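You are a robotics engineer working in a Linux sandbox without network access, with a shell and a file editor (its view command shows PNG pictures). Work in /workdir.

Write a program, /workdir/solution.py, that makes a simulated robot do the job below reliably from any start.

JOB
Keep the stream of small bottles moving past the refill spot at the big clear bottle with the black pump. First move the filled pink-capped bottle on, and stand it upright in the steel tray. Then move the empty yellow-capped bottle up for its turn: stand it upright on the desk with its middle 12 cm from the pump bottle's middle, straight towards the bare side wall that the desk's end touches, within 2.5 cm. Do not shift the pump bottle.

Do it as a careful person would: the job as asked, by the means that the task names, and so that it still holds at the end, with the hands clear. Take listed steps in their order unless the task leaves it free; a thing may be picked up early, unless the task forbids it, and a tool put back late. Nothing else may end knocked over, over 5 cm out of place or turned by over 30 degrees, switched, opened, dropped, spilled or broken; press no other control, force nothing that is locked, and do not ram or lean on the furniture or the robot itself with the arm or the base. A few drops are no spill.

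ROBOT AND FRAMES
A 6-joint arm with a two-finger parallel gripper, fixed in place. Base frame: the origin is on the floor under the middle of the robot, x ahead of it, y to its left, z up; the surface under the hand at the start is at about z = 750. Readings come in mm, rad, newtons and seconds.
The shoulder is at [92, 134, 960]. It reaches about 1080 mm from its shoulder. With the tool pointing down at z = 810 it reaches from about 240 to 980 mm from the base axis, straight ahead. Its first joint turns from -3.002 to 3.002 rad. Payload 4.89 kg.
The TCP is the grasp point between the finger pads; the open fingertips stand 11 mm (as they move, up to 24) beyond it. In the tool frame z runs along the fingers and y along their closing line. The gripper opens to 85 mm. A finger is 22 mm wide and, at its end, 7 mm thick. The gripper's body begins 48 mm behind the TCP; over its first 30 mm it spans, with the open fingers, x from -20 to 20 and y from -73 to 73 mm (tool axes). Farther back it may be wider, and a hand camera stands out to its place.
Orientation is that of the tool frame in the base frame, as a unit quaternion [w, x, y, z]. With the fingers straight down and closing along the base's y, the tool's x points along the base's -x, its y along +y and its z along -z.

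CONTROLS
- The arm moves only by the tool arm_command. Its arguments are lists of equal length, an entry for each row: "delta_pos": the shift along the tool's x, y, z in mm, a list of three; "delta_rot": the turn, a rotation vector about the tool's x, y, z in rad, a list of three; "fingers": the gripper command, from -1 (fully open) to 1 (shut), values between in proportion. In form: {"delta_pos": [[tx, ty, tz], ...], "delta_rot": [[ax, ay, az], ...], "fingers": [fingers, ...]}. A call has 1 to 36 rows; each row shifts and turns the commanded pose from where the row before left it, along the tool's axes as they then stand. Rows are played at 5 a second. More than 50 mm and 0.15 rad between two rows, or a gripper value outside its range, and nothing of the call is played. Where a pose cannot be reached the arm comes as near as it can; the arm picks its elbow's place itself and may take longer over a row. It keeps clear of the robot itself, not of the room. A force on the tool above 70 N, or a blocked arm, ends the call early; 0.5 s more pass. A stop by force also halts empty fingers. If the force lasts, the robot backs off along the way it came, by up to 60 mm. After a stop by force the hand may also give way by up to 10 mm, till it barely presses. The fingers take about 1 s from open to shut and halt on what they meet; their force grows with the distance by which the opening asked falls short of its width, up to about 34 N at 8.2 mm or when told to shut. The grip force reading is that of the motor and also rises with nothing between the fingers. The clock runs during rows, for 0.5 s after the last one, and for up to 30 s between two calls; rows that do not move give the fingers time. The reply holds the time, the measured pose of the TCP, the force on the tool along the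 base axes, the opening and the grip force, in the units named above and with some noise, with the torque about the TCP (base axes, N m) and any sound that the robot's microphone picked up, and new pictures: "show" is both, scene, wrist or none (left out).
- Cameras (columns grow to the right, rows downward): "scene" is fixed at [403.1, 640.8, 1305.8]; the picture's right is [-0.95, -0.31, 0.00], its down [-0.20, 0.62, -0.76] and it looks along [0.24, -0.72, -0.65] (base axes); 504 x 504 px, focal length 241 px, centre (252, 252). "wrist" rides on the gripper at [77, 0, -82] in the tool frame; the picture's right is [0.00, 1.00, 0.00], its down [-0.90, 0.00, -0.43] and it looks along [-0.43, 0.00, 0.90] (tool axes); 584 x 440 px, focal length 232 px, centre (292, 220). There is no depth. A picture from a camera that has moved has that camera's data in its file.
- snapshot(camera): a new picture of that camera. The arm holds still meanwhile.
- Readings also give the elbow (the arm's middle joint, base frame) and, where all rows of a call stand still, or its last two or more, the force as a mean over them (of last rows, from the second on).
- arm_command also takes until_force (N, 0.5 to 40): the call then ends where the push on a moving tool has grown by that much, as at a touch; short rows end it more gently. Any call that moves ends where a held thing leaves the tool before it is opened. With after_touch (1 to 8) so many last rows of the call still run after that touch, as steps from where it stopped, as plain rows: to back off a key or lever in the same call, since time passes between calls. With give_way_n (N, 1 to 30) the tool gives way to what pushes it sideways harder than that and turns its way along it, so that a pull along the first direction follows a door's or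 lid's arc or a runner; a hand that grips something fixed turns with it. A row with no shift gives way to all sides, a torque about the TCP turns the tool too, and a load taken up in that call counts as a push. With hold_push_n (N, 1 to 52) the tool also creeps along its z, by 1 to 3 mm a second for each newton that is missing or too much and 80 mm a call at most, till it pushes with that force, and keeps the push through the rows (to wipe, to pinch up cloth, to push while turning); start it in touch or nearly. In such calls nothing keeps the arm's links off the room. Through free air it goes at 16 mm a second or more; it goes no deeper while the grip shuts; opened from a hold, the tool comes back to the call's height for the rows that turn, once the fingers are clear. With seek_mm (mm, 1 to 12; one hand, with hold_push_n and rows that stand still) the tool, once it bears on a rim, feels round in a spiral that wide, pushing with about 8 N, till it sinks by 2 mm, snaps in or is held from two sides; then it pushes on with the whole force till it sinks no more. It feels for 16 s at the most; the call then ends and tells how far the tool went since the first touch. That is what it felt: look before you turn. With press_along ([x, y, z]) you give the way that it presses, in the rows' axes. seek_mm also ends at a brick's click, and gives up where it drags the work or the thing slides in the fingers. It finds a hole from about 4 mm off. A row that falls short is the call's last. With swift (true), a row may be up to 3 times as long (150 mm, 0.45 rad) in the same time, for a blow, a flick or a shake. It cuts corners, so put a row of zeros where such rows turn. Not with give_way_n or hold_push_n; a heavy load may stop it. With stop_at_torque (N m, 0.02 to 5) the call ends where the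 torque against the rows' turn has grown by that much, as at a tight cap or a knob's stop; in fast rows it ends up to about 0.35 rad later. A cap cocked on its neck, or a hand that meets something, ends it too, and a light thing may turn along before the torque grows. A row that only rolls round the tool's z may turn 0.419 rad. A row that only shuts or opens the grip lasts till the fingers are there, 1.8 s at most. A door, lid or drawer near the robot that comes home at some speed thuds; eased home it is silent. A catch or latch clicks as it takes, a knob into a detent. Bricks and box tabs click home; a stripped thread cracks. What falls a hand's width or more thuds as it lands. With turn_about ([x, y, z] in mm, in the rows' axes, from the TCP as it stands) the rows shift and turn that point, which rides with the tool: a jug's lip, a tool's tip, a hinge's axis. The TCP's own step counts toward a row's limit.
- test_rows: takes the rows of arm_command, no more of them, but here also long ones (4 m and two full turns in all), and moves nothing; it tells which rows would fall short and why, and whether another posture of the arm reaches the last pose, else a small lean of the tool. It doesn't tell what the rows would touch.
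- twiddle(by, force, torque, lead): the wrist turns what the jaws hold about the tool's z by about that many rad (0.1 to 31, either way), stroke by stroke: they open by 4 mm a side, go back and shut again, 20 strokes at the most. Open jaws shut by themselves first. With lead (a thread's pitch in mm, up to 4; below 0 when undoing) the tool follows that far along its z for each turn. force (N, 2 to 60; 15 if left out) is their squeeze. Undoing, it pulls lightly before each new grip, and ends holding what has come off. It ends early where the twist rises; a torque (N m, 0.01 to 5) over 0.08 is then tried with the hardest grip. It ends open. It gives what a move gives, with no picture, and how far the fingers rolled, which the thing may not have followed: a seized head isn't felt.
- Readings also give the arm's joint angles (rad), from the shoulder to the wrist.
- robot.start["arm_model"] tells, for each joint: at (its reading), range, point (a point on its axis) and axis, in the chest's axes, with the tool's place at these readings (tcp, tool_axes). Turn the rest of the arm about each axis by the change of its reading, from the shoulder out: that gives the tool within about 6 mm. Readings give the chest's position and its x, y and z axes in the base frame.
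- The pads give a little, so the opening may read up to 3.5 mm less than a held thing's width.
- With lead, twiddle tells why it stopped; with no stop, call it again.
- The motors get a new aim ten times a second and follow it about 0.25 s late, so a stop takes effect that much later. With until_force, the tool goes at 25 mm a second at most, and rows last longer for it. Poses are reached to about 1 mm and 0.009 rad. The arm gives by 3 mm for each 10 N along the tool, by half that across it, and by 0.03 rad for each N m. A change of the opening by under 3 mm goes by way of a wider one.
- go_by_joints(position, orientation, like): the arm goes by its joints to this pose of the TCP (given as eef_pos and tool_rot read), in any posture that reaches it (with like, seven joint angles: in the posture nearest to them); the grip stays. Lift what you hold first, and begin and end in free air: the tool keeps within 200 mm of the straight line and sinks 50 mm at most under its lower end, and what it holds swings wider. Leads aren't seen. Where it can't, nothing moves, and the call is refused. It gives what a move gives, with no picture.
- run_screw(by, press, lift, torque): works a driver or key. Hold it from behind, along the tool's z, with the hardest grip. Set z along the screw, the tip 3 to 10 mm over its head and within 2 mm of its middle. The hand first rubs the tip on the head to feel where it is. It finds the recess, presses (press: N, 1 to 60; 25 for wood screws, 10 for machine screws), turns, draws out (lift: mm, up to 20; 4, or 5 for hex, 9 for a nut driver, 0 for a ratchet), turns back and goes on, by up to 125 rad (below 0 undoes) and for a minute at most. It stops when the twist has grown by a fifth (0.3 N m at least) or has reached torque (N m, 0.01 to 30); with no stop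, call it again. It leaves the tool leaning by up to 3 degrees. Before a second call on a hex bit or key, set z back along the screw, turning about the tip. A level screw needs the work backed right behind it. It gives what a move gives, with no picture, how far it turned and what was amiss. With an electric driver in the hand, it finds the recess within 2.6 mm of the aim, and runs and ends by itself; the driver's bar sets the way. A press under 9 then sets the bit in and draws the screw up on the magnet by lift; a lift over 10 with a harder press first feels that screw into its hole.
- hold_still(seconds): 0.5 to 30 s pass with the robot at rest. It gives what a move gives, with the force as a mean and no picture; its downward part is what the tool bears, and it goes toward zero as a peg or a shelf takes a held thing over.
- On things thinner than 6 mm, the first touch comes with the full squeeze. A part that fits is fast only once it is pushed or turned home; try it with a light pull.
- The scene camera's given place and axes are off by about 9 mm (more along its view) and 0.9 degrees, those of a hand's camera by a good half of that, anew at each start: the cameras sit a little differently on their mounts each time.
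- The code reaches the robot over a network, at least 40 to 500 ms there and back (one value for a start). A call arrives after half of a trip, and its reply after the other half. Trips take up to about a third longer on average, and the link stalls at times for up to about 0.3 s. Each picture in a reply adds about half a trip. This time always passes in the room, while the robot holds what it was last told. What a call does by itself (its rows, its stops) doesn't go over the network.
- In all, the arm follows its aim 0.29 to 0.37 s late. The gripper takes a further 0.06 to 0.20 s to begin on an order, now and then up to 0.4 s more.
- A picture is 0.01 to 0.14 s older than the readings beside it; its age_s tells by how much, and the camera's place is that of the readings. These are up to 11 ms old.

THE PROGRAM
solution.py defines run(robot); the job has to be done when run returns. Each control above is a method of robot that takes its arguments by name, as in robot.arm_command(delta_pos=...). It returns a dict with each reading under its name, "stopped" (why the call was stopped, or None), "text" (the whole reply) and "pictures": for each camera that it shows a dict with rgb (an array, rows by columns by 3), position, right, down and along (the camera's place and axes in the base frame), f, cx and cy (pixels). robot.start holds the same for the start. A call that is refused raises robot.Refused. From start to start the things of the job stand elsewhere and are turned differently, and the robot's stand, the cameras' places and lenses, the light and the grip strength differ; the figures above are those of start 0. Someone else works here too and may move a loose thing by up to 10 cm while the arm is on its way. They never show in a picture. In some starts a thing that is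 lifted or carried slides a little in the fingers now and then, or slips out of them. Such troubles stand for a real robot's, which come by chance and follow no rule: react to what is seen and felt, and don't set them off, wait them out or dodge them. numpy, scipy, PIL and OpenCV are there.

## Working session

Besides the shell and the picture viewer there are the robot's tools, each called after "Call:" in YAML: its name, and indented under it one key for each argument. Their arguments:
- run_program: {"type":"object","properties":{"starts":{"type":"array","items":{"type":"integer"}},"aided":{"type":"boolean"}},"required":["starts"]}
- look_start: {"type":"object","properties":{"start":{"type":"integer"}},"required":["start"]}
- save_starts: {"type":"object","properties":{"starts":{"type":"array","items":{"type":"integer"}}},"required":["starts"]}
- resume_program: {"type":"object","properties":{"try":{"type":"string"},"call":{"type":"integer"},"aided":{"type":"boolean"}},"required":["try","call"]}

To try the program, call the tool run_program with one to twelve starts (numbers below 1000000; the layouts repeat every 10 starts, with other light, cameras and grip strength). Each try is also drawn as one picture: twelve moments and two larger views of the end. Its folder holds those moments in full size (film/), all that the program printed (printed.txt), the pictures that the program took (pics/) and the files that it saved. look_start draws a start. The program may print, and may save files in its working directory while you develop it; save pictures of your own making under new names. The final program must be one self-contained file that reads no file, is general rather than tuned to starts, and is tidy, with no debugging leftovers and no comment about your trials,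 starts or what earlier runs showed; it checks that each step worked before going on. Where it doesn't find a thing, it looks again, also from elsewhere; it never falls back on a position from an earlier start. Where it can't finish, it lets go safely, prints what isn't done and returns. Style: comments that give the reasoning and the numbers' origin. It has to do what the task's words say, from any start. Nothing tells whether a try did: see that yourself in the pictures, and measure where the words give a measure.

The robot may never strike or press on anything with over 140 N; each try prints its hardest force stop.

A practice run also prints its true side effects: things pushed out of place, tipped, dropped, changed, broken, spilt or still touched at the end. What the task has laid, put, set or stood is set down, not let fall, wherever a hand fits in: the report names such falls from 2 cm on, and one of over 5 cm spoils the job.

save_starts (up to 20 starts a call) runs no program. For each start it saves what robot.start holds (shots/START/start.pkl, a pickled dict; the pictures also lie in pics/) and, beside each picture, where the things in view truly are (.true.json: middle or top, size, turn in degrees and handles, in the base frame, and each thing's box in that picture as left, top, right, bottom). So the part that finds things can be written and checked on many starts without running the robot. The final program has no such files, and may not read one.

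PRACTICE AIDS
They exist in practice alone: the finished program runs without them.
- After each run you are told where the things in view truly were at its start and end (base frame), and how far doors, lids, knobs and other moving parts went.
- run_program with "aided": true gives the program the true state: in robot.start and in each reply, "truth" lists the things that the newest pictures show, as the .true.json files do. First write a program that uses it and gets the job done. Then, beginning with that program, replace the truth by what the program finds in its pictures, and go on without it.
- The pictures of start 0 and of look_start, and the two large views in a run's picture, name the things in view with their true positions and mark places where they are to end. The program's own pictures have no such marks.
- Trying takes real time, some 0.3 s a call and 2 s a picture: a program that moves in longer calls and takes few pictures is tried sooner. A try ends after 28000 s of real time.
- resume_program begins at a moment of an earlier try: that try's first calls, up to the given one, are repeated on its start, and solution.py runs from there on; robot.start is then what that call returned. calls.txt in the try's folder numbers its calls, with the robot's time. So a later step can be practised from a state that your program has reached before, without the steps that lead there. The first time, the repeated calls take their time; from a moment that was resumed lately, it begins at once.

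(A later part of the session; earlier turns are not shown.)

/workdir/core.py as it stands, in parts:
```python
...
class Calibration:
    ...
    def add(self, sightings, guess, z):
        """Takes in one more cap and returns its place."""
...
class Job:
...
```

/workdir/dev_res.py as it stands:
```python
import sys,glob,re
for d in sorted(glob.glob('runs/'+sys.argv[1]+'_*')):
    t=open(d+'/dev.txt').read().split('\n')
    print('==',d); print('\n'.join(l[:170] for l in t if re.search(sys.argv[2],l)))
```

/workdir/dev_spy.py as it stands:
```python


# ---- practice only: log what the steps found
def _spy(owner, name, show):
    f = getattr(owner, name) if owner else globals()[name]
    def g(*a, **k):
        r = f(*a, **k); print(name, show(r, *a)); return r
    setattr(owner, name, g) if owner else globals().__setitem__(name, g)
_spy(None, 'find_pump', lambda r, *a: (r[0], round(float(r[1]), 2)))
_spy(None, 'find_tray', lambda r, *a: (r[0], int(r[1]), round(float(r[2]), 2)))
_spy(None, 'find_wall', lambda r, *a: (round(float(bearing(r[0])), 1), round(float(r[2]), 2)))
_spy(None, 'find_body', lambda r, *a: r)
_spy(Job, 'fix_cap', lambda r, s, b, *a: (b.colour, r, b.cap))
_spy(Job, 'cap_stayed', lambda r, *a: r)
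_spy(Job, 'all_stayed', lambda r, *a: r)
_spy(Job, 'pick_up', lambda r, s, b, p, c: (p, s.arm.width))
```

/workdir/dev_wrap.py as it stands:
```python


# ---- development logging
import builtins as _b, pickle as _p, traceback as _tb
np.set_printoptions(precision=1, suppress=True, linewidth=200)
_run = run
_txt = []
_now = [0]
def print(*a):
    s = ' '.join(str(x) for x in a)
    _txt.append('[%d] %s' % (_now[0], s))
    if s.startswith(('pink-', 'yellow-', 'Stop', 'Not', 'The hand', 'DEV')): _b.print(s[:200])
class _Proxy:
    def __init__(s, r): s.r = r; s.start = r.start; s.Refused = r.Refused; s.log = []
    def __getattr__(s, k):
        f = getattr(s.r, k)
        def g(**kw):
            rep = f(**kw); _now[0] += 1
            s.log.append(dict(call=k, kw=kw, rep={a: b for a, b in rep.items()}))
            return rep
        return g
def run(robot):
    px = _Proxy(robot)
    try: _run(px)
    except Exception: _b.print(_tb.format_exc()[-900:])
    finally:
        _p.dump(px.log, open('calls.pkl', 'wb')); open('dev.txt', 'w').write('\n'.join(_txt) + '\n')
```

Call:
run_program:
  starts: [100,101,102,103,104,105,106,107,108,109]

```text
start 100: the program ran to its end; ended at 132 s after 72 calls; force stops 0; side effects: none; picture: runs/012_start100/film.png
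truly, at the start (base frame, mm): pink-capped travel bottle middle [700.0, -111.0, 790.0], turned -90.0 degrees; steel tray top [800.0, 119.0, 753.0], turned -2.0 degrees; tall yellow-capped travel bottle middle [600.0, -497.0, 797.0], turned -79.0 degrees; desk top top [860.0, -20.0, 750.0], turned -90.0 degrees; lens solution bottle middle [858.0, -277.0, 856.0], turned -83.0 degrees; pink flip lid middle [700.0, -111.0, 837.0], turned to -0.0 degrees (shut 0.0, open 150.0); bottle cap middle [700.0, -111.0, 824.0], turned -90.0 degrees; yellow flip lid middle [600.0, -497.0, 850.0], turned to -0.0 degrees (shut 0.0, open 150.0); bottle cap middle [600.0, -497.0, 837.0], turned -79.0 degrees
truly, at the end (base frame, mm): pink-capped travel bottle middle [801.0, 116.0, 794.0], turned -70.0 degrees; steel tray top [800.0, 119.0, 753.0], turned -2.0 degrees; tall yellow-capped travel bottle middle [857.0, -396.0, 797.0], turned 29.0 degrees; desk top top [860.0, -20.0, 750.0], turned -90.0 degrees; lens solution bottle middle [858.0, -277.0, 856.0], turned -83.0 degrees; pump head middle [858.0, -275.0, 998.0], slid to -0.0 (shut 0.0, open 13.0); screw pump middle [858.0, -277.0, 865.0], turned -83.0 degrees
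truly, parts that move: pink flip lid turns from 0 (shut) to 150 (open) degrees: -0 at the start, -0 to -0 on the way, -0 at the end; yellow flip lid turns from 0 (shut) to 150 (open) degrees: -0 at the start, -0 to -0 on the way, -0 at the end; pump head slides from 0 (shut) to 13 (open) mm: -0 at the start, -0 to -0 on the way, -0 at the end

start 101: the program ran to its end; ended at 117 s after 72 calls; force stops 0; side effects: none; picture: runs/012_start101/film.png
truly, at the start (base frame, mm): pink-capped travel bottle middle [728.0, 70.0, 790.0], turned -90.0 degrees; steel tray top [828.0, 300.0, 753.0], turned -2.0 degrees; tall yellow-capped travel bottle middle [697.0, -203.0, 797.0], turned 21.0 degrees; desk top top [960.0, -20.0, 750.0], turned -90.0 degrees; lens solution bottle middle [886.0, -96.0, 856.0], turned -83.0 degrees; pink flip lid middle [728.0, 70.0, 837.0], turned to -0.0 degrees (shut 0.0, open 150.0); bottle cap middle [728.0, 70.0, 824.0], turned -90.0 degrees; yellow flip lid middle [697.0, -203.0, 850.0], turned to -0.0 degrees (shut 0.0, open 150.0); bottle cap middle [697.0, -203.0, 837.0], turned 21.0 degrees; pump head middle [886.0, -94.0, 998.0], slid to -0.0 (shut 0.0, open 13.0); screw pump middle [886.0, -96.0, 865.0], turned -83.0 degrees
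truly, at the end (base frame, mm): pink-capped travel bottle middle [826.0, 296.0, 794.0], turned -76.0 degrees; steel tray top [828.0, 300.0, 753.0], turned -2.0 degrees; tall yellow-capped travel bottle middle [889.0, -216.0, 797.0], turned 69.0 degrees; desk top top [960.0, -20.0, 750.0], turned -90.0 degrees; lens solution bottle middle [886.0, -96.0, 856.0], turned -83.0 degrees
truly, parts that move: pink flip lid turns from 0 (shut) to 150 (open) degrees: -0 at the start, -0 to -0 on the way, -0 at the end; yellow flip lid turns from 0 (shut) to 150 (open) degrees: -0 at the start, -0 to -0 on the way, -0 at the end; pump head slides from 0 (shut) to 13 (open) mm: -0 at the start, -0 to -0 on the way, -0 at the end; top desk drawer slides from 0 (shut) to 390 (open) mm: 0 at the start, 0 to 0 on the way, 0 at the end

start 102: the program ran to its end; ended at 119 s after 72 calls; force stops 0; side effects: none; picture: runs/012_start102/film.png
truly, at the start (base frame, mm): pink-capped travel bottle middle [750.0, 188.0, 790.0], turned -90.0 degrees; steel tray top [850.0, 418.0, 753.0], turned -2.0 degrees; tall yellow-capped travel bottle middle [688.0, -88.0, 797.0], turned 161.0 degrees; desk top top [910.0, 30.0, 750.0], turned -90.0 degrees; lens solution bottle middle [908.0, 22.0, 856.0], turned -83.0 degrees; yellow flip lid middle [688.0, -88.0, 850.0], turned to -0.0 degrees (shut 0.0, open 150.0); bottle cap middle [688.0, -88.0, 837.0], turned 161.0 degrees; pump head middle [908.0, 24.0, 998.0], slid to -0.0 (shut 0.0, open 13.0); screw pump middle [908.0, 22.0, 865.0], turned -83.0 degrees
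truly, at the end (base frame, mm): pink-capped travel bottle middle [846.0, 416.0, 794.0], turned -79.0 degrees; steel tray top [850.0, 418.0, 753.0], turned -2.0 degrees; tall yellow-capped travel bottle middle [909.0, -99.0, 797.0], turned -165.0 degrees; desk top top [910.0, 30.0, 750.0], turned -90.0 degrees; lens solution bottle middle [908.0, 22.0, 856.0], turned -83.0 degrees
truly, parts that move: yellow flip lid turns from 0 (shut) to 150 (open) degrees: -0 at the start, -0 to -0 on the way, -0 at the end; pump head slides from 0 (shut) to 13 (open) mm: -0 at the start, -0 to -0 on the way, -0 at the end; pink flip lid turns from 0 (shut) to 150 (open) degrees: -0 at the start, -0 to -0 on the way, -0 at the end; top desk drawer slides from 0 (shut) to 390 (open) mm: 0 at the start, 0 to 0 on the way, 0 at the end; middle desk drawer slides from 0 (shut) to 390 (open) mm: 0 at the start, 0 to 0 on the way, 0 at the end

start 103: the program ran to its end; ended at 121 s after 72 calls; force stops 0; side effects: none; picture: runs/012_start103/film.png
truly, at the start (base frame, mm): pink-capped travel bottle middle [782.0, 120.0, 790.0], turned -90.0 degrees; steel tray top [882.0, 350.0, 753.0], turned -2.0 degrees; tall yellow-capped travel bottle middle [653.0, -80.0, 797.0], turned 124.0 degrees; desk top top [910.0, 30.0, 750.0], turned -90.0 degrees; lens solution bottle middle [940.0, -46.0, 856.0], turned -83.0 degrees; yellow flip lid middle [653.0, -80.0, 850.0], turned to -0.0 degrees (shut 0.0, open 150.0); bottle cap middle [653.0, -80.0, 837.0], turned 124.0 degrees
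truly, at the end (base frame, mm): pink-capped travel bottle middle [881.0, 346.0, 794.0], turned -81.0 degrees; steel tray top [882.0, 350.0, 753.0], turned -2.0 degrees; tall yellow-capped travel bottle middle [940.0, -168.0, 797.0], turned 164.0 degrees; desk top top [910.0, 30.0, 750.0], turned -90.0 degrees; lens solution bottle middle [940.0, -46.0, 856.0], turned -83.0 degrees
truly, parts that move: yellow flip lid turns from 0 (shut) to 150 (open) degrees: -0 at the start, -0 to -0 on the way, -0 at the end; pink flip lid turns from 0 (shut) to 150 (open) degrees: -0 at the start, -0 to -0 on the way, -0 at the end; pump head slides from 0 (shut) to 13 (open) mm: -0 at the start, -0 to -0 on the way, -0 at the end; top desk drawer slides from 0 (shut) to 390 (open) mm: 0 at the start, 0 to 0 on the way, 0 at the end

start 104: the program ran to its end; ended at 151 s after 72 calls; force stops 0; side effects: none; picture: runs/012_start104/film.png
truly, at the start (base frame, mm): pink-capped travel bottle middle [700.0, -93.0, 790.0], turned -90.0 degrees; steel tray top [800.0, 137.0, 753.0], turned -2.0 degrees; tall yellow-capped travel bottle middle [584.0, -384.0, 797.0], turned -13.0 degrees; desk top top [860.0, -20.0, 750.0], turned -90.0 degrees; lens solution bottle middle [858.0, -259.0, 856.0], turned -83.0 degrees; yellow flip lid middle [584.0, -384.0, 850.0], turned to -0.0 degrees (shut 0.0, open 150.0); bottle cap middle [584.0, -384.0, 837.0], turned -13.0 degrees; pink flip lid middle [700.0, -93.0, 837.0], turned to -0.0 degrees (shut 0.0, open 150.0); bottle cap middle [700.0, -93.0, 824.0], turned -90.0 degrees
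truly, at the end (base frame, mm): pink-capped travel bottle middle [802.0, 141.0, 794.0], turned -72.0 degrees; steel tray top [800.0, 137.0, 753.0], turned -2.0 degrees; tall yellow-capped travel bottle middle [858.0, -378.0, 797.0], turned 36.0 degrees; desk top top [860.0, -20.0, 750.0], turned -90.0 degrees; lens solution bottle middle [858.0, -259.0, 856.0], turned -83.0 degrees; pump head middle [858.0, -257.0, 998.0], slid to -0.0 (shut 0.0, open 13.0); screw pump middle [858.0, -259.0, 865.0], turned -83.0 degrees
truly, parts that move: yellow flip lid turns from 0 (shut) to 150 (open) degrees: -0 at the start, -0 to -0 on the way, -0 at the end; pink flip lid turns from 0 (shut) to 150 (open) degrees: -0 at the start, -0 to -0 on the way, -0 at the end; pump head slides from 0 (shut) to 13 (open) mm: -0 at the start, -0 to -0 on the way, -0 at the end

start 105: the program ran to its end; ended at 121 s after 72 calls; force stops 0; side effects: none; picture: runs/012_start105/film.png
truly, at the start (base frame, mm): pink-capped travel bottle middle [814.0, 120.0, 790.0], turned -90.0 degrees; steel tray top [914.0, 350.0, 753.0], turned -2.0 degrees; tall yellow-capped travel bottle middle [743.0, -220.0, 797.0], turned 61.0 degrees; desk top top [910.0, 30.0, 750.0], turned -90.0 degrees; lens solution bottle middle [972.0, -46.0, 856.0], turned -83.0 degrees; pink flip lid middle [814.0, 120.0, 837.0], turned to -0.0 degrees (shut 0.0, open 150.0); bottle cap middle [814.0, 120.0, 824.0], turned -90.0 degrees; yellow flip lid middle [743.0, -220.0, 850.0], turned to -0.0 degrees (shut 0.0, open 150.0); bottle cap middle [743.0, -220.0, 837.0], turned 61.0 degrees; screw pump middle [972.0, -46.0, 865.0], turned -83.0 degrees
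truly, at the end (base frame, mm): pink-capped travel bottle middle [913.0, 346.0, 794.0], turned -78.0 degrees; steel tray top [914.0, 350.0, 753.0], turned -2.0 degrees; tall yellow-capped travel bottle middle [972.0, -165.0, 797.0], turned 107.0 degrees; desk top top [910.0, 30.0, 750.0], turned -90.0 degrees; lens solution bottle middle [972.0, -46.0, 856.0], turned -83.0 degrees
truly, parts that move: pink flip lid turns from 0 (shut) to 150 (open) degrees: -0 at the start, -0 to -0 on the way, -0 at the end; yellow flip lid turns from 0 (shut) to 150 (open) degrees: -0 at the start, -0 to -0 on the way, -0 at the end; pump head slides from 0 (shut) to 13 (open) mm: -0 at the start, -0 to -0 on the way, -0 at the end; top desk drawer slides from 0 (shut) to 390 (open) mm: 0 at the start, 0 to 0 on the way, 0 at the end

start 106: the program ran to its end; ended at 125 s after 72 calls; force stops 0; side effects: none; picture: runs/012_start106/film.png
truly, at the start (base frame, mm): pink-capped travel bottle middle [750.0, 87.0, 790.0], turned -90.0 degrees; steel tray top [850.0, 317.0, 753.0], turned -2.0 degrees; tall yellow-capped travel bottle middle [699.0, -253.0, 797.0], turned 162.0 degrees; desk top top [910.0, -70.0, 750.0], turned -90.0 degrees; lens solution bottle middle [908.0, -79.0, 856.0], turned -83.0 degrees; yellow flip lid middle [699.0, -253.0, 850.0], turned to -0.0 degrees (shut 0.0, open 150.0); bottle cap middle [699.0, -253.0, 837.0], turned 162.0 degrees; screw pump middle [908.0, -79.0, 865.0], turned -83.0 degrees
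truly, at the end (base frame, mm): pink-capped travel bottle middle [849.0, 315.0, 794.0], turned -77.0 degrees; steel tray top [850.0, 317.0, 753.0], turned -2.0 degrees; tall yellow-capped travel bottle middle [910.0, -199.0, 797.0], turned -150.0 degrees; desk top top [910.0, -70.0, 750.0], turned -90.0 degrees; lens solution bottle middle [908.0, -79.0, 856.0], turned -83.0 degrees
truly, parts that move: yellow flip lid turns from 0 (shut) to 150 (open) degrees: -0 at the start, -0 to -0 on the way, -0 at the end; pink flip lid turns from 0 (shut) to 150 (open) degrees: -0 at the start, -0 to -0 on the way, -0 at the end; pump head slides from 0 (shut) to 13 (open) mm: -0 at the start, -0 to -0 on the way, -0 at the end; top desk drawer slides from 0 (shut) to 390 (open) mm: 0 at the start, 0 to 0 on the way, 0 at the end; middle desk drawer slides from 0 (shut) to 390 (open) mm: 0 at the start, 0 to 0 on the way, 0 at the end

start 107: the program ran to its end; ended at 124 s after 72 calls; force stops 0; side effects: none; picture: runs/012_start107/film.png
truly, at the start (base frame, mm): pink-capped travel bottle middle [800.0, -104.0, 790.0], turned -90.0 degrees; steel tray top [900.0, 126.0, 753.0], turned -2.0 degrees; tall yellow-capped travel bottle middle [696.0, -291.0, 797.0], turned 42.0 degrees; desk top top [960.0, -20.0, 750.0], turned -90.0 degrees; lens solution bottle middle [958.0, -270.0, 856.0], turned -83.0 degrees; yellow flip lid middle [696.0, -291.0, 850.0], turned to -0.0 degrees (shut 0.0, open 150.0); bottle cap middle [696.0, -291.0, 837.0], turned 42.0 degrees; pink flip lid middle [800.0, -104.0, 837.0], turned to -0.0 degrees (shut 0.0, open 150.0); bottle cap middle [800.0, -104.0, 824.0], turned -90.0 degrees
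truly, at the end (base frame, mm): pink-capped travel bottle middle [898.0, 121.0, 794.0], turned -69.0 degrees; steel tray top [900.0, 126.0, 753.0], turned -2.0 degrees; tall yellow-capped travel bottle middle [958.0, -390.0, 797.0], turned 82.0 degrees; desk top top [960.0, -20.0, 750.0], turned -90.0 degrees; lens solution bottle middle [958.0, -270.0, 856.0], turned -83.0 degrees
truly, parts that move: yellow flip lid turns from 0 (shut) to 150 (open) degrees: -0 at the start, -0 to -0 on the way, -0 at the end; pink flip lid turns from 0 (shut) to 150 (open) degrees: -0 at the start, -0 to -0 on the way, -0 at the end; pump head slides from 0 (shut) to 13 (open) mm: -0 at the start, -0 to -0 on the way, -0 at the end

start 108: the program ran to its end; ended at 138 s after 72 calls; force stops 0; side effects: none; picture: runs/012_start108/film.png
truly, at the start (base frame, mm): pink-capped travel bottle middle [700.0, 80.0, 790.0], turned -90.0 degrees; steel tray top [800.0, 310.0, 753.0], turned -2.0 degrees; tall yellow-capped travel bottle middle [663.0, -371.0, 797.0], turned 3.0 degrees; desk top top [860.0, 30.0, 750.0], turned -90.0 degrees; lens solution bottle middle [858.0, -86.0, 856.0], turned -83.0 degrees; pink flip lid middle [700.0, 80.0, 837.0], turned to -0.0 degrees (shut 0.0, open 150.0); bottle cap middle [700.0, 80.0, 824.0], turned -90.0 degrees; steel tray middle [800.0, 310.0, 759.0], turned 0.0 degrees
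truly, at the end (base frame, mm): pink-capped travel bottle middle [802.0, 307.0, 794.0], turned -78.0 degrees; steel tray top [800.0, 310.0, 753.0], turned -2.0 degrees; tall yellow-capped travel bottle middle [858.0, -208.0, 797.0], turned 67.0 degrees; desk top top [860.0, 30.0, 750.0], turned -90.0 degrees; lens solution bottle middle [858.0, -86.0, 856.0], turned -83.0 degrees; pump head middle [858.0, -84.0, 998.0], slid to -0.0 (shut 0.0, open 13.0)
truly, parts that move: pink flip lid turns from 0 (shut) to 150 (open) degrees: -0 at the start, -0 to -0 on the way, -0 at the end; pump head slides from 0 (shut) to 13 (open) mm: -0 at the start, -0 to -0 on the way, -0 at the end; yellow flip lid turns from 0 (shut) to 150 (open) degrees: -0 at the start, -0 to -0 on the way, -0 at the end; top desk drawer slides from 0 (shut) to 390 (open) mm: 0 at the start, 0 to 0 on the way, 0 at the end

start 109: the program ran to its end; ended at 134 s after 72 calls; force stops 0; side effects: none; picture: runs/012_start109/film.png
truly, at the start (base frame, mm): pink-capped travel bottle middle [832.0, 20.0, 790.0], turned -90.0 degrees; steel tray top [932.0, 250.0, 753.0], turned -2.0 degrees; tall yellow-capped travel bottle middle [778.0, -419.0, 797.0], turned -121.0 degrees; desk top top [960.0, -70.0, 750.0], turned -90.0 degrees; lens solution bottle middle [990.0, -146.0, 856.0], turned -83.0 degrees; yellow flip lid middle [778.0, -419.0, 850.0], turned to -0.0 degrees (shut 0.0, open 150.0); bottle cap middle [778.0, -419.0, 837.0], turned -121.0 degrees
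truly, at the end (base frame, mm): pink-capped travel bottle middle [937.0, 250.0, 794.0], turned -77.0 degrees; steel tray top [932.0, 250.0, 753.0], turned -2.0 degrees; tall yellow-capped travel bottle middle [992.0, -266.0, 797.0], turned -63.0 degrees; desk top top [960.0, -70.0, 750.0], turned -90.0 degrees; lens solution bottle middle [990.0, -146.0, 856.0], turned -83.0 degrees
truly, parts that move: yellow flip lid turns from 0 (shut) to 150 (open) degrees: -0 at the start, -0 to -0 on the way, -0 at the end; pink flip lid turns from 0 (shut) to 150 (open) degrees: -0 at the start, -0 to -0 on the way, -0 at the end; pump head slides from 0 (shut) to 13 (open) mm: -0 at the start, -0 to -0 on the way, -0 at the end; top desk drawer slides from 0 (shut) to 390 (open) mm: 0 at the start, 0 to 0 on the way, 0 at the end
```

```bash
cd /workdir && python dev_res.py 012 'find_pump|find_tray|find_wall|cap_stayed|all_stayed|Both|pick_up' | cut -c1-110 | head -150
```

```text
== runs/012_start100
[7] find_wall (-89.5, 0.75)
[7] find_pump (array([ 858., -276.,  750.]), 1.7)
[7] find_tray (array([798., 116., 768.]), -6, 0.58)
[11] find_tray (array([800., 118., 768.]), 0, 0.73)
[17] cap_stayed True
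[20] pick_up (array([ 699. , -110.5,  797. ,   -9. ,   40. ]), 27.5)
[23] find_tray (array([794., 120., 768.]), 0, 0.38)
[32] find_tray (array([800., 118., 768.]), 0, 0.72)
[41] find_pump (array([ 858., -276.,  750.]), 3.47)
[47] cap_stayed True
[50] pick_up (array([ 599.4, -495.4,  810. ,  -79.6,   40. ]), 35.0)
[62] find_pump (array([ 858., -278.,  750.]), 3.37)
[72] find_wall (-90.0, 0.8)
[72] find_pump (array([ 858., -276.,  750.]), 1.64)
[72] find_tray (array([798., 116., 768.]), -6, 0.57)
[72] all_stayed True
[72] Both bottles stand in their places.
== runs/012_start101
[7] find_wall (-89.0, 0.74)
[7] find_pump (array([890., -96., 750.]), 1.09)
[7] find_tray (array([822., 300., 768.]), -6, 0.43)
[11] find_tray (array([824., 298., 768.]), 0, 0.71)
[17] cap_stayed True
[20] pick_up (array([726.8,  70.6, 797. ,   5.5,  40. ]), 28.1)
[23] find_tray (array([822., 292., 768.]), -12, 0.5)
[32] find_tray (array([824., 298., 768.]), 0, 0.65)
[41] find_pump (array([886., -96., 750.]), 2.94)
[47] cap_stayed True
[50] pick_up (array([ 696.1, -202.3,  810. ,  -16.2,   40. ]), 34.0)
[62] find_pump (array([886., -96., 750.]), 2.86)
[72] find_wall (-89.5, 0.78)
[72] find_pump (array([886., -96., 750.]), 1.08)
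[72] find_tray (array([822., 300., 768.]), 6, 0.45)
[72] all_stayed True
[72] Both bottles stand in their places.
== runs/012_start102
[7] find_wall (-90.0, 0.79)
[7] find_pump (array([910.,  24., 750.]), 1.14)
[7] find_tray (array([846., 412., 768.]), -6, 0.45)
[11] find_tray (array([848., 418., 768.]), 0, 0.57)
[17] cap_stayed True
[20] pick_up (array([748.4, 188.3, 797. ,  14.1,  40. ]), 27.2)
[23] find_tray (array([846., 408., 768.]), -3, 0.66)
[32] find_tray (array([848., 418., 768.]), 0, 0.57)
[41] find_pump (array([908.,  22., 750.]), 2.74)
[47] cap_stayed True
[50] pick_up (array([686.6, -87. , 810. ,  -7.2,  40. ]), 33.9)
[62] find_pump (array([908.,  22., 750.]), 2.78)
[72] find_wall (-90.0, 0.79)
[72] find_pump (array([910.,  20., 750.]), 1.13)
[72] find_tray (array([846., 412., 768.]), -6, 0.41)
[72] all_stayed True
[72] Both bottles stand in their places.
== runs/012_start103
[7] find_wall (-89.5, 0.82)
[7] find_pump (array([942., -48., 750.]), 1.97)
[7] find_tray (array([878., 340., 768.]), -6, 0.37)
[11] find_tray (array([880., 346., 768.]), 0, 0.62)
[17] cap_stayed True
[20] pick_up (array([781.9, 120.6, 797. ,   8.8,  40. ]), 27.7)
[23] find_tray (array([878., 348., 768.]), 0, 0.52)
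[32] find_tray (array([880., 346., 768.]), -3, 0.62)
[41] find_pump (array([940., -46., 750.]), 3.86)
[47] cap_stayed True
[50] pick_up (array([652.9, -79.1, 810. ,  -6.9,  40. ]), 34.0)
[62] find_pump (array([940., -46., 750.]), 3.89)
[72] find_wall (-90.0, 0.83)
[72] find_pump (array([938., -48., 750.]), 1.86)
[72] find_tray (array([878., 340., 768.]), -6, 0.42)
[72] all_stayed True
[72] Both bottles stand in their places.
== runs/012_start104
[7] find_wall (-90.0, 0.78)
[7] find_pump (array([ 862., -256.,  750.]), 1.46)
[7] find_tray (array([806., 140., 768.]), -6, 0.51)
[11] find_tray (array([804., 142., 768.]), 0, 0.71)
[17] cap_stayed True
[20] pick_up (array([699.6, -91.9, 797. ,  -7.5,  40. ]), 27.7)
[23] find_tray (array([794., 140., 768.]), 0, 0.38)
[32] find_tray (array([800., 138., 768.]), 0, 0.68)
[41] find_pump (array([ 858., -258.,  750.]), 3.29)
[47] cap_stayed True
[50] pick_up (array([ 583.5, -383.4,  810. ,  -33.3,   40. ]), 34.2)
[62] find_pump (array([ 858., -258.,  750.]), 3.24)
[72] find_wall (-90.5, 0.77)
[72] find_pump (array([ 862., -260.,  750.]), 1.42)
[72] find_tray (array([798., 132., 768.]), -6, 0.54)
[72] all_stayed True
[72] Both bottles stand in their places.
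== runs/012_start105
[7] find_wall (-90.0, 0.85)
[7] find_pump (array([970., -48., 750.]), 2.01)
[7] find_tray (array([910., 340., 768.]), -6, 0.43)
[11] find_tray (array([912., 346., 768.]), 0, 0.64)
[17] cap_stayed True
[20] pick_up (array([813.5, 119.9, 797. ,   8.4,  40. ]), 28.2)
[23] find_tray (array([910., 340., 768.]), -9, 0.52)
[32] find_tray (array([912., 350., 768.]), 0, 0.64)
[41] find_pump (array([972., -46., 750.]), 3.84)
[47] cap_stayed True
[50] pick_up (array([ 742.5, -219.5,  810. ,  -16.5,   40. ]), 34.2)
[62] find_pump (array([972., -46., 750.]), 3.87)
[72] find_wall (-90.0, 0.85)
[72] find_pump (array([970., -48., 750.]), 1.82)
[72] find_tray (array([910., 340., 768.]), -6, 0.4)
[72] all_stayed True
[72] Both bottles stand in their places.
== runs/012_start106
[7] find_wall (-89.5, 0.81)
[7] find_pump (array([910., -80., 750.]), 2.16)
[7] find_tray (array([846., 308., 768.]), -6, 0.45)
[11] find_tray (array([848., 314., 768.]), 0, 0.65)
[17] cap_stayed True
[20] pick_up (array([749. ,  86.8, 797. ,   6.6,  40. ]), 27.9)
[23] find_tray (array([846., 316., 768.]), 0, 0.5)
[32] find_tray (array([848., 314., 768.]), 0, 0.65)
[41] find_pump (array([908., -80., 750.]), 3.34)
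[47] cap_stayed True
[50] pick_up (array([ 698.1, -252.4,  810. ,  -19.9,   40. ]), 34.8)
[62] find_pump (array([906., -78., 750.]), 3.4)
[72] find_wall (-90.0, 0.83)
[72] find_pump (array([910., -80., 750.]), 2.06)
[72] find_tray (array([846., 316., 768.]), 6, 0.44)
[72] all_stayed True
[72] Both bottles stand in their places.
== runs/012_start107
[7] find_wall (-89.5, 0.8)
[7] find_pump (array([ 958., -272.,  750.]), 2.17)
[7] find_tray (array([902., 124., 768.]), -6, 0.52)
[11] find_tray (array([900., 122., 768.]), 0, 0.72)
[17] cap_stayed True
[20] pick_up (array([ 799.9, -104.1,  797. ,   -7.4,   40. ]), 28.0)
[23] find_tray (array([894., 124., 768.]), 0, 0.38)
[32] find_tray (array([900., 126., 768.]), 0, 0.74)
[41] find_pump (array([ 958., -270.,  750.]), 3.38)
[47] cap_stayed True
[50] pick_up (array([ 696. , -290.9,  810. ,  -22.7,   40. ]), 35.0)
[62] find_pump (array([ 956., -270.,  750.]), 3.34)
[72] find_wall (-90.0, 0.81)
[72] find_pump (array([ 958., -272.,  750.]), 2.16)
[72] find_tray (array([894., 124., 768.]), 0, 0.55)
[72] all_stayed True
[72] Both bottles stand in their places.
== runs/012_start108
[7] find_wall (-90.0, 0.83)
[7] find_pump (array([862., -88., 750.]), 1.18)
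[7] find_tray (array([798., 308., 768.]), -6, 0.44)
[11] find_tray (array([800., 306., 768.]), -3, 0.57)
[17] cap_stayed True
```

View /workdir/runs/012_start104/film.png

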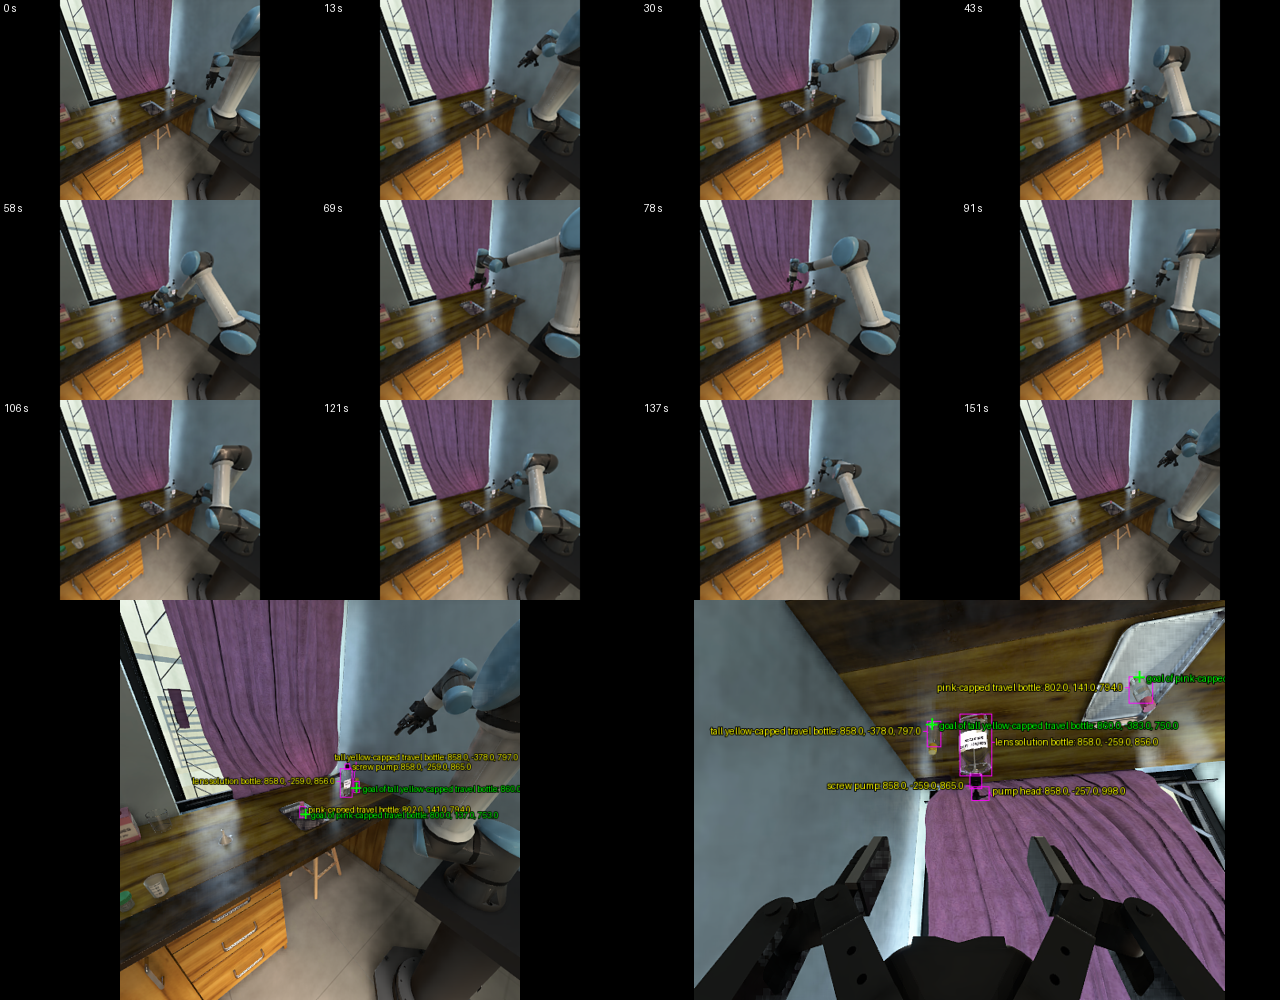

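```bash
cd /workdir && cat dev_moved.py; echo ------; cat dev_drop.py; echo ------; cat dev_drop_rim.py; echo -----; cat dev_calls.py; cat dev_mont.py
```

```text
import pickle,glob,sys,numpy as np
for d in sorted(glob.glob(sys.argv[1])):
    L=pickle.load(open(d+'/log.pkl','rb'))
    out=[]
    for n in('pink-capped travel bottle','tall yellow-capped travel bottle','steel tray','lens solution bottle'):
        prev=None
        for i,e in enumerate(L):
            t=e['truth'].get(n)
            if not t: continue
            c=np.array(t['centre'])
            held=e['width']<45
            if prev is not None and not held and not pheld and np.linalg.norm(c-prev)>2.5: out.append((n[:11],i,e['tag'],(c-prev).tolist(),t['tilt']))
            if held and np.linalg.norm(c-e['p'])<40 and (t['tilt']>1): out.append((n[:11],i,e['tag'],'tilt',t['tilt'],np.round(c-e['p']).tolist()))
            prev=c;pheld=held
    print(d,out)
------


# ---- practice only: lose the bottle at a random place of the carry
_MODE = 'topple'
_rng = None
_lost = set()
_carry = Job.carry
def _carry_with_loss(self, bottle, route):
    global _rng
    arm = self.arm
    if _rng is None: _rng = np.random.default_rng(int(abs(arm.robot.start['eef_pos'][1]) * 10))
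    poses = steps([arm.pose] + list(route), 20)
    if bottle.colour not in _lost and len(poses) > 3 and (_rng.random() < .65 or _n.get(bottle.colour)):
        _lost.add(bottle.colour)
        k = int(_rng.integers(1, len(poses)))
        arm.move(list(poses[:k]), stride=20)
        if _MODE == 'topple':
            p = arm.pose
            q = p + [0, 0, -8, _rng.uniform(-25, 35), _rng.choice([-45, -45, 25])]
            arm.move([q], stride=20)
        arm.open_to(70)
        print('DEV lost', bottle.colour, arm.pose)
        arm.move([shifted(arm.pose, back=60)], stride=40)
        arm.open_to(0)
        return _carry(self, bottle, [arm.pose])
    if len(poses) > 3: _n[bottle.colour] = 1
    return _carry(self, bottle, route)
_n = {}
Job.carry = _carry_with_loss
------


# ---- practice only: lose the bottle at a random place of the carry
_MODE = 'topple'
_rng = None
_lost = set()
_carry = Job.carry
def _carry_with_loss(self, bottle, route):
    global _rng
    arm = self.arm
    if _rng is None: _rng = np.random.default_rng(int(abs(arm.robot.start['eef_pos'][1]) * 10))
    poses = steps([arm.pose] + list(route), 20)
    if bottle.colour == 'pink' and bottle.colour not in _lost and len(poses) > 3:
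        _lost.add(bottle.colour)
        inside = self.room.in_tray(poses[:, :3]); k = 1 + int(np.abs(inside - _rng.uniform(-30, 25)).argmin())
        arm.move(list(poses[:k]), stride=20)
        if _MODE == 'topple':
            p = arm.pose
            q = p + [0, 0, -8, _rng.uniform(-25, 35), _rng.choice([-35, 0, 20])]
            arm.move([q], stride=20)
        arm.open_to(70)
        print('DEV lost', bottle.colour, arm.pose)
        arm.move([shifted(arm.pose, back=60)], stride=40)
        arm.open_to(0)
        return _carry(self, bottle, [arm.pose])
    if len(poses) > 3: _n[bottle.colour] = 1
    return _carry(self, bottle, route)
_n = {}
Job.carry = _carry_with_loss

Job.all_stayed = lambda self: True
Job.place_both = lambda self: self.place(self.pink, self.measure_tray, self.pink_is_placed, self.bring_pink)
-----
import pickle,sys,numpy as np
from core import *
np.set_printoptions(precision=1,suppress=True,linewidth=200)
L=pickle.load(open(sys.argv[1]+'/calls.pkl','rb'))
lo,hi=(int(sys.argv[2]),int(sys.argv[3])) if len(sys.argv)>2 else (0,999)
class R: start=None
arm=Arm(R,None)
for i,e in enumerate(L,1):
    r=e['rep']
    if 'eef_pos' in r: arm.reply=r;arm.heading=arm.pose[3]
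    if not lo<=i<=hi: continue
    if 'eef_pos' not in r: print(i,e['call']);continue
    extra=[l for l in r['text'].split('\n') if l.split(':')[0] not in r or l.startswith('stopped')]
    print(i,e['call'][:4],len(e['kw'].get('fingers',[])),'t%.0f'%r['time'],arm.pose,'w',r['width'],'F',r['contact_force'],r['stopped'],extra, np.round(r['joint angles'],2).tolist() if '-q' in sys.argv else '')
import pickle,sys,numpy as np,cv2
from PIL import Image
def mont(ims,cols,name,labels=None,scale=1):
    ims=[np.ascontiguousarray(i).copy() for i in ims]
    if labels:
        for im,l in zip(ims,labels): cv2.putText(im,str(l),(5,20),0,.6,(0,255,0),2)
    while len(ims)%cols: ims.append(np.zeros_like(ims[0]))
    M=np.vstack([np.hstack(ims[i:i+cols]) for i in range(0,len(ims),cols)])
    if scale!=1: M=cv2.resize(M,None,fx=scale,fy=scale,interpolation=cv2.INTER_AREA if scale<1 else cv2.INTER_CUBIC)
    Image.fromarray(M).save(name)
if __name__=='__main__':
    L=pickle.load(open(sys.argv[1]+'/log.pkl','rb'))
    idx=eval(sys.argv[2])
    mont([L[i]['pics']['wrist']['rgb'][::-1,::-1] for i in idx],3,sys.argv[3],[f"{i} {L[i]['tag']}" for i in idx])
```

```bash
cd /workdir && cat > dev_shift.py <<'EOF'


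# ---- practice only: make what the program knows stale, as if someone had just moved the thing
_rng = np.random.default_rng(0)
_done = set()
def _d(lo, hi):
    a = _rng.uniform(0, 2 * np.pi)
    return np.round(_rng.uniform(lo, hi) * np.array([np.cos(a), np.sin(a), 0]))
def _once(k):
    if k in _done: return False
    _done.add(k); return True
_survey0, _locate0, _tray0, _pump0 = Job.survey, Job.locate, Job.measure_tray, Job.measure_pump
def _survey1(self, *a, **k):
    global _rng
    _survey0(self, *a, **k)
    if _once('A'):
        _rng = np.random.default_rng(int(self.arm.robot.start['pictures']['wrist']['rgb'].sum()))
        d = [_d(70, 100) for _ in range(4)]
        self.pink.cap = self.pink.cap + d[0]; self.room.tray = self.room.tray + d[1]
        self.yellow.cap = self.yellow.cap + d[2]; self.room.pump = self.room.pump + d[3]
        print('DEV stale after survey', *[x[:2] for x in d])
def _locate1(self, bottle):
    r = _locate0(self, bottle)
    if _once('B' + bottle.colour):
        d = _d(10, 100); bottle.cap = bottle.cap + d
        print('DEV stale', bottle.colour, d[:2])
    return r
_n = {'t': 0, 'p': 0}
def _tray1(self):
    r = _tray0(self); _n['t'] += 1
    if _n['t'] == 2:
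        d = _d(50, 100); self.room.tray = self.room.tray + d; r = r + d
        print('DEV stale tray', d[:2])
    return r
def _pump1(self):
    r = _pump0(self); _n['p'] += 1
    if _n['p'] == 2:
        d = _d(20, 100); self.room.pump = self.room.pump + d; r = r + d
        print('DEV stale pump', d[:2])
    return r
Job.survey, Job.locate, Job.measure_tray, Job.measure_pump = _survey1, _locate1, _tray1, _pump1
EOF
cat core.py dev_shift.py dev_spy.py dev_wrap.py > solution.py && python -c "import ast;ast.parse(open('solution.py').read())"
```

```text
(no output)
```

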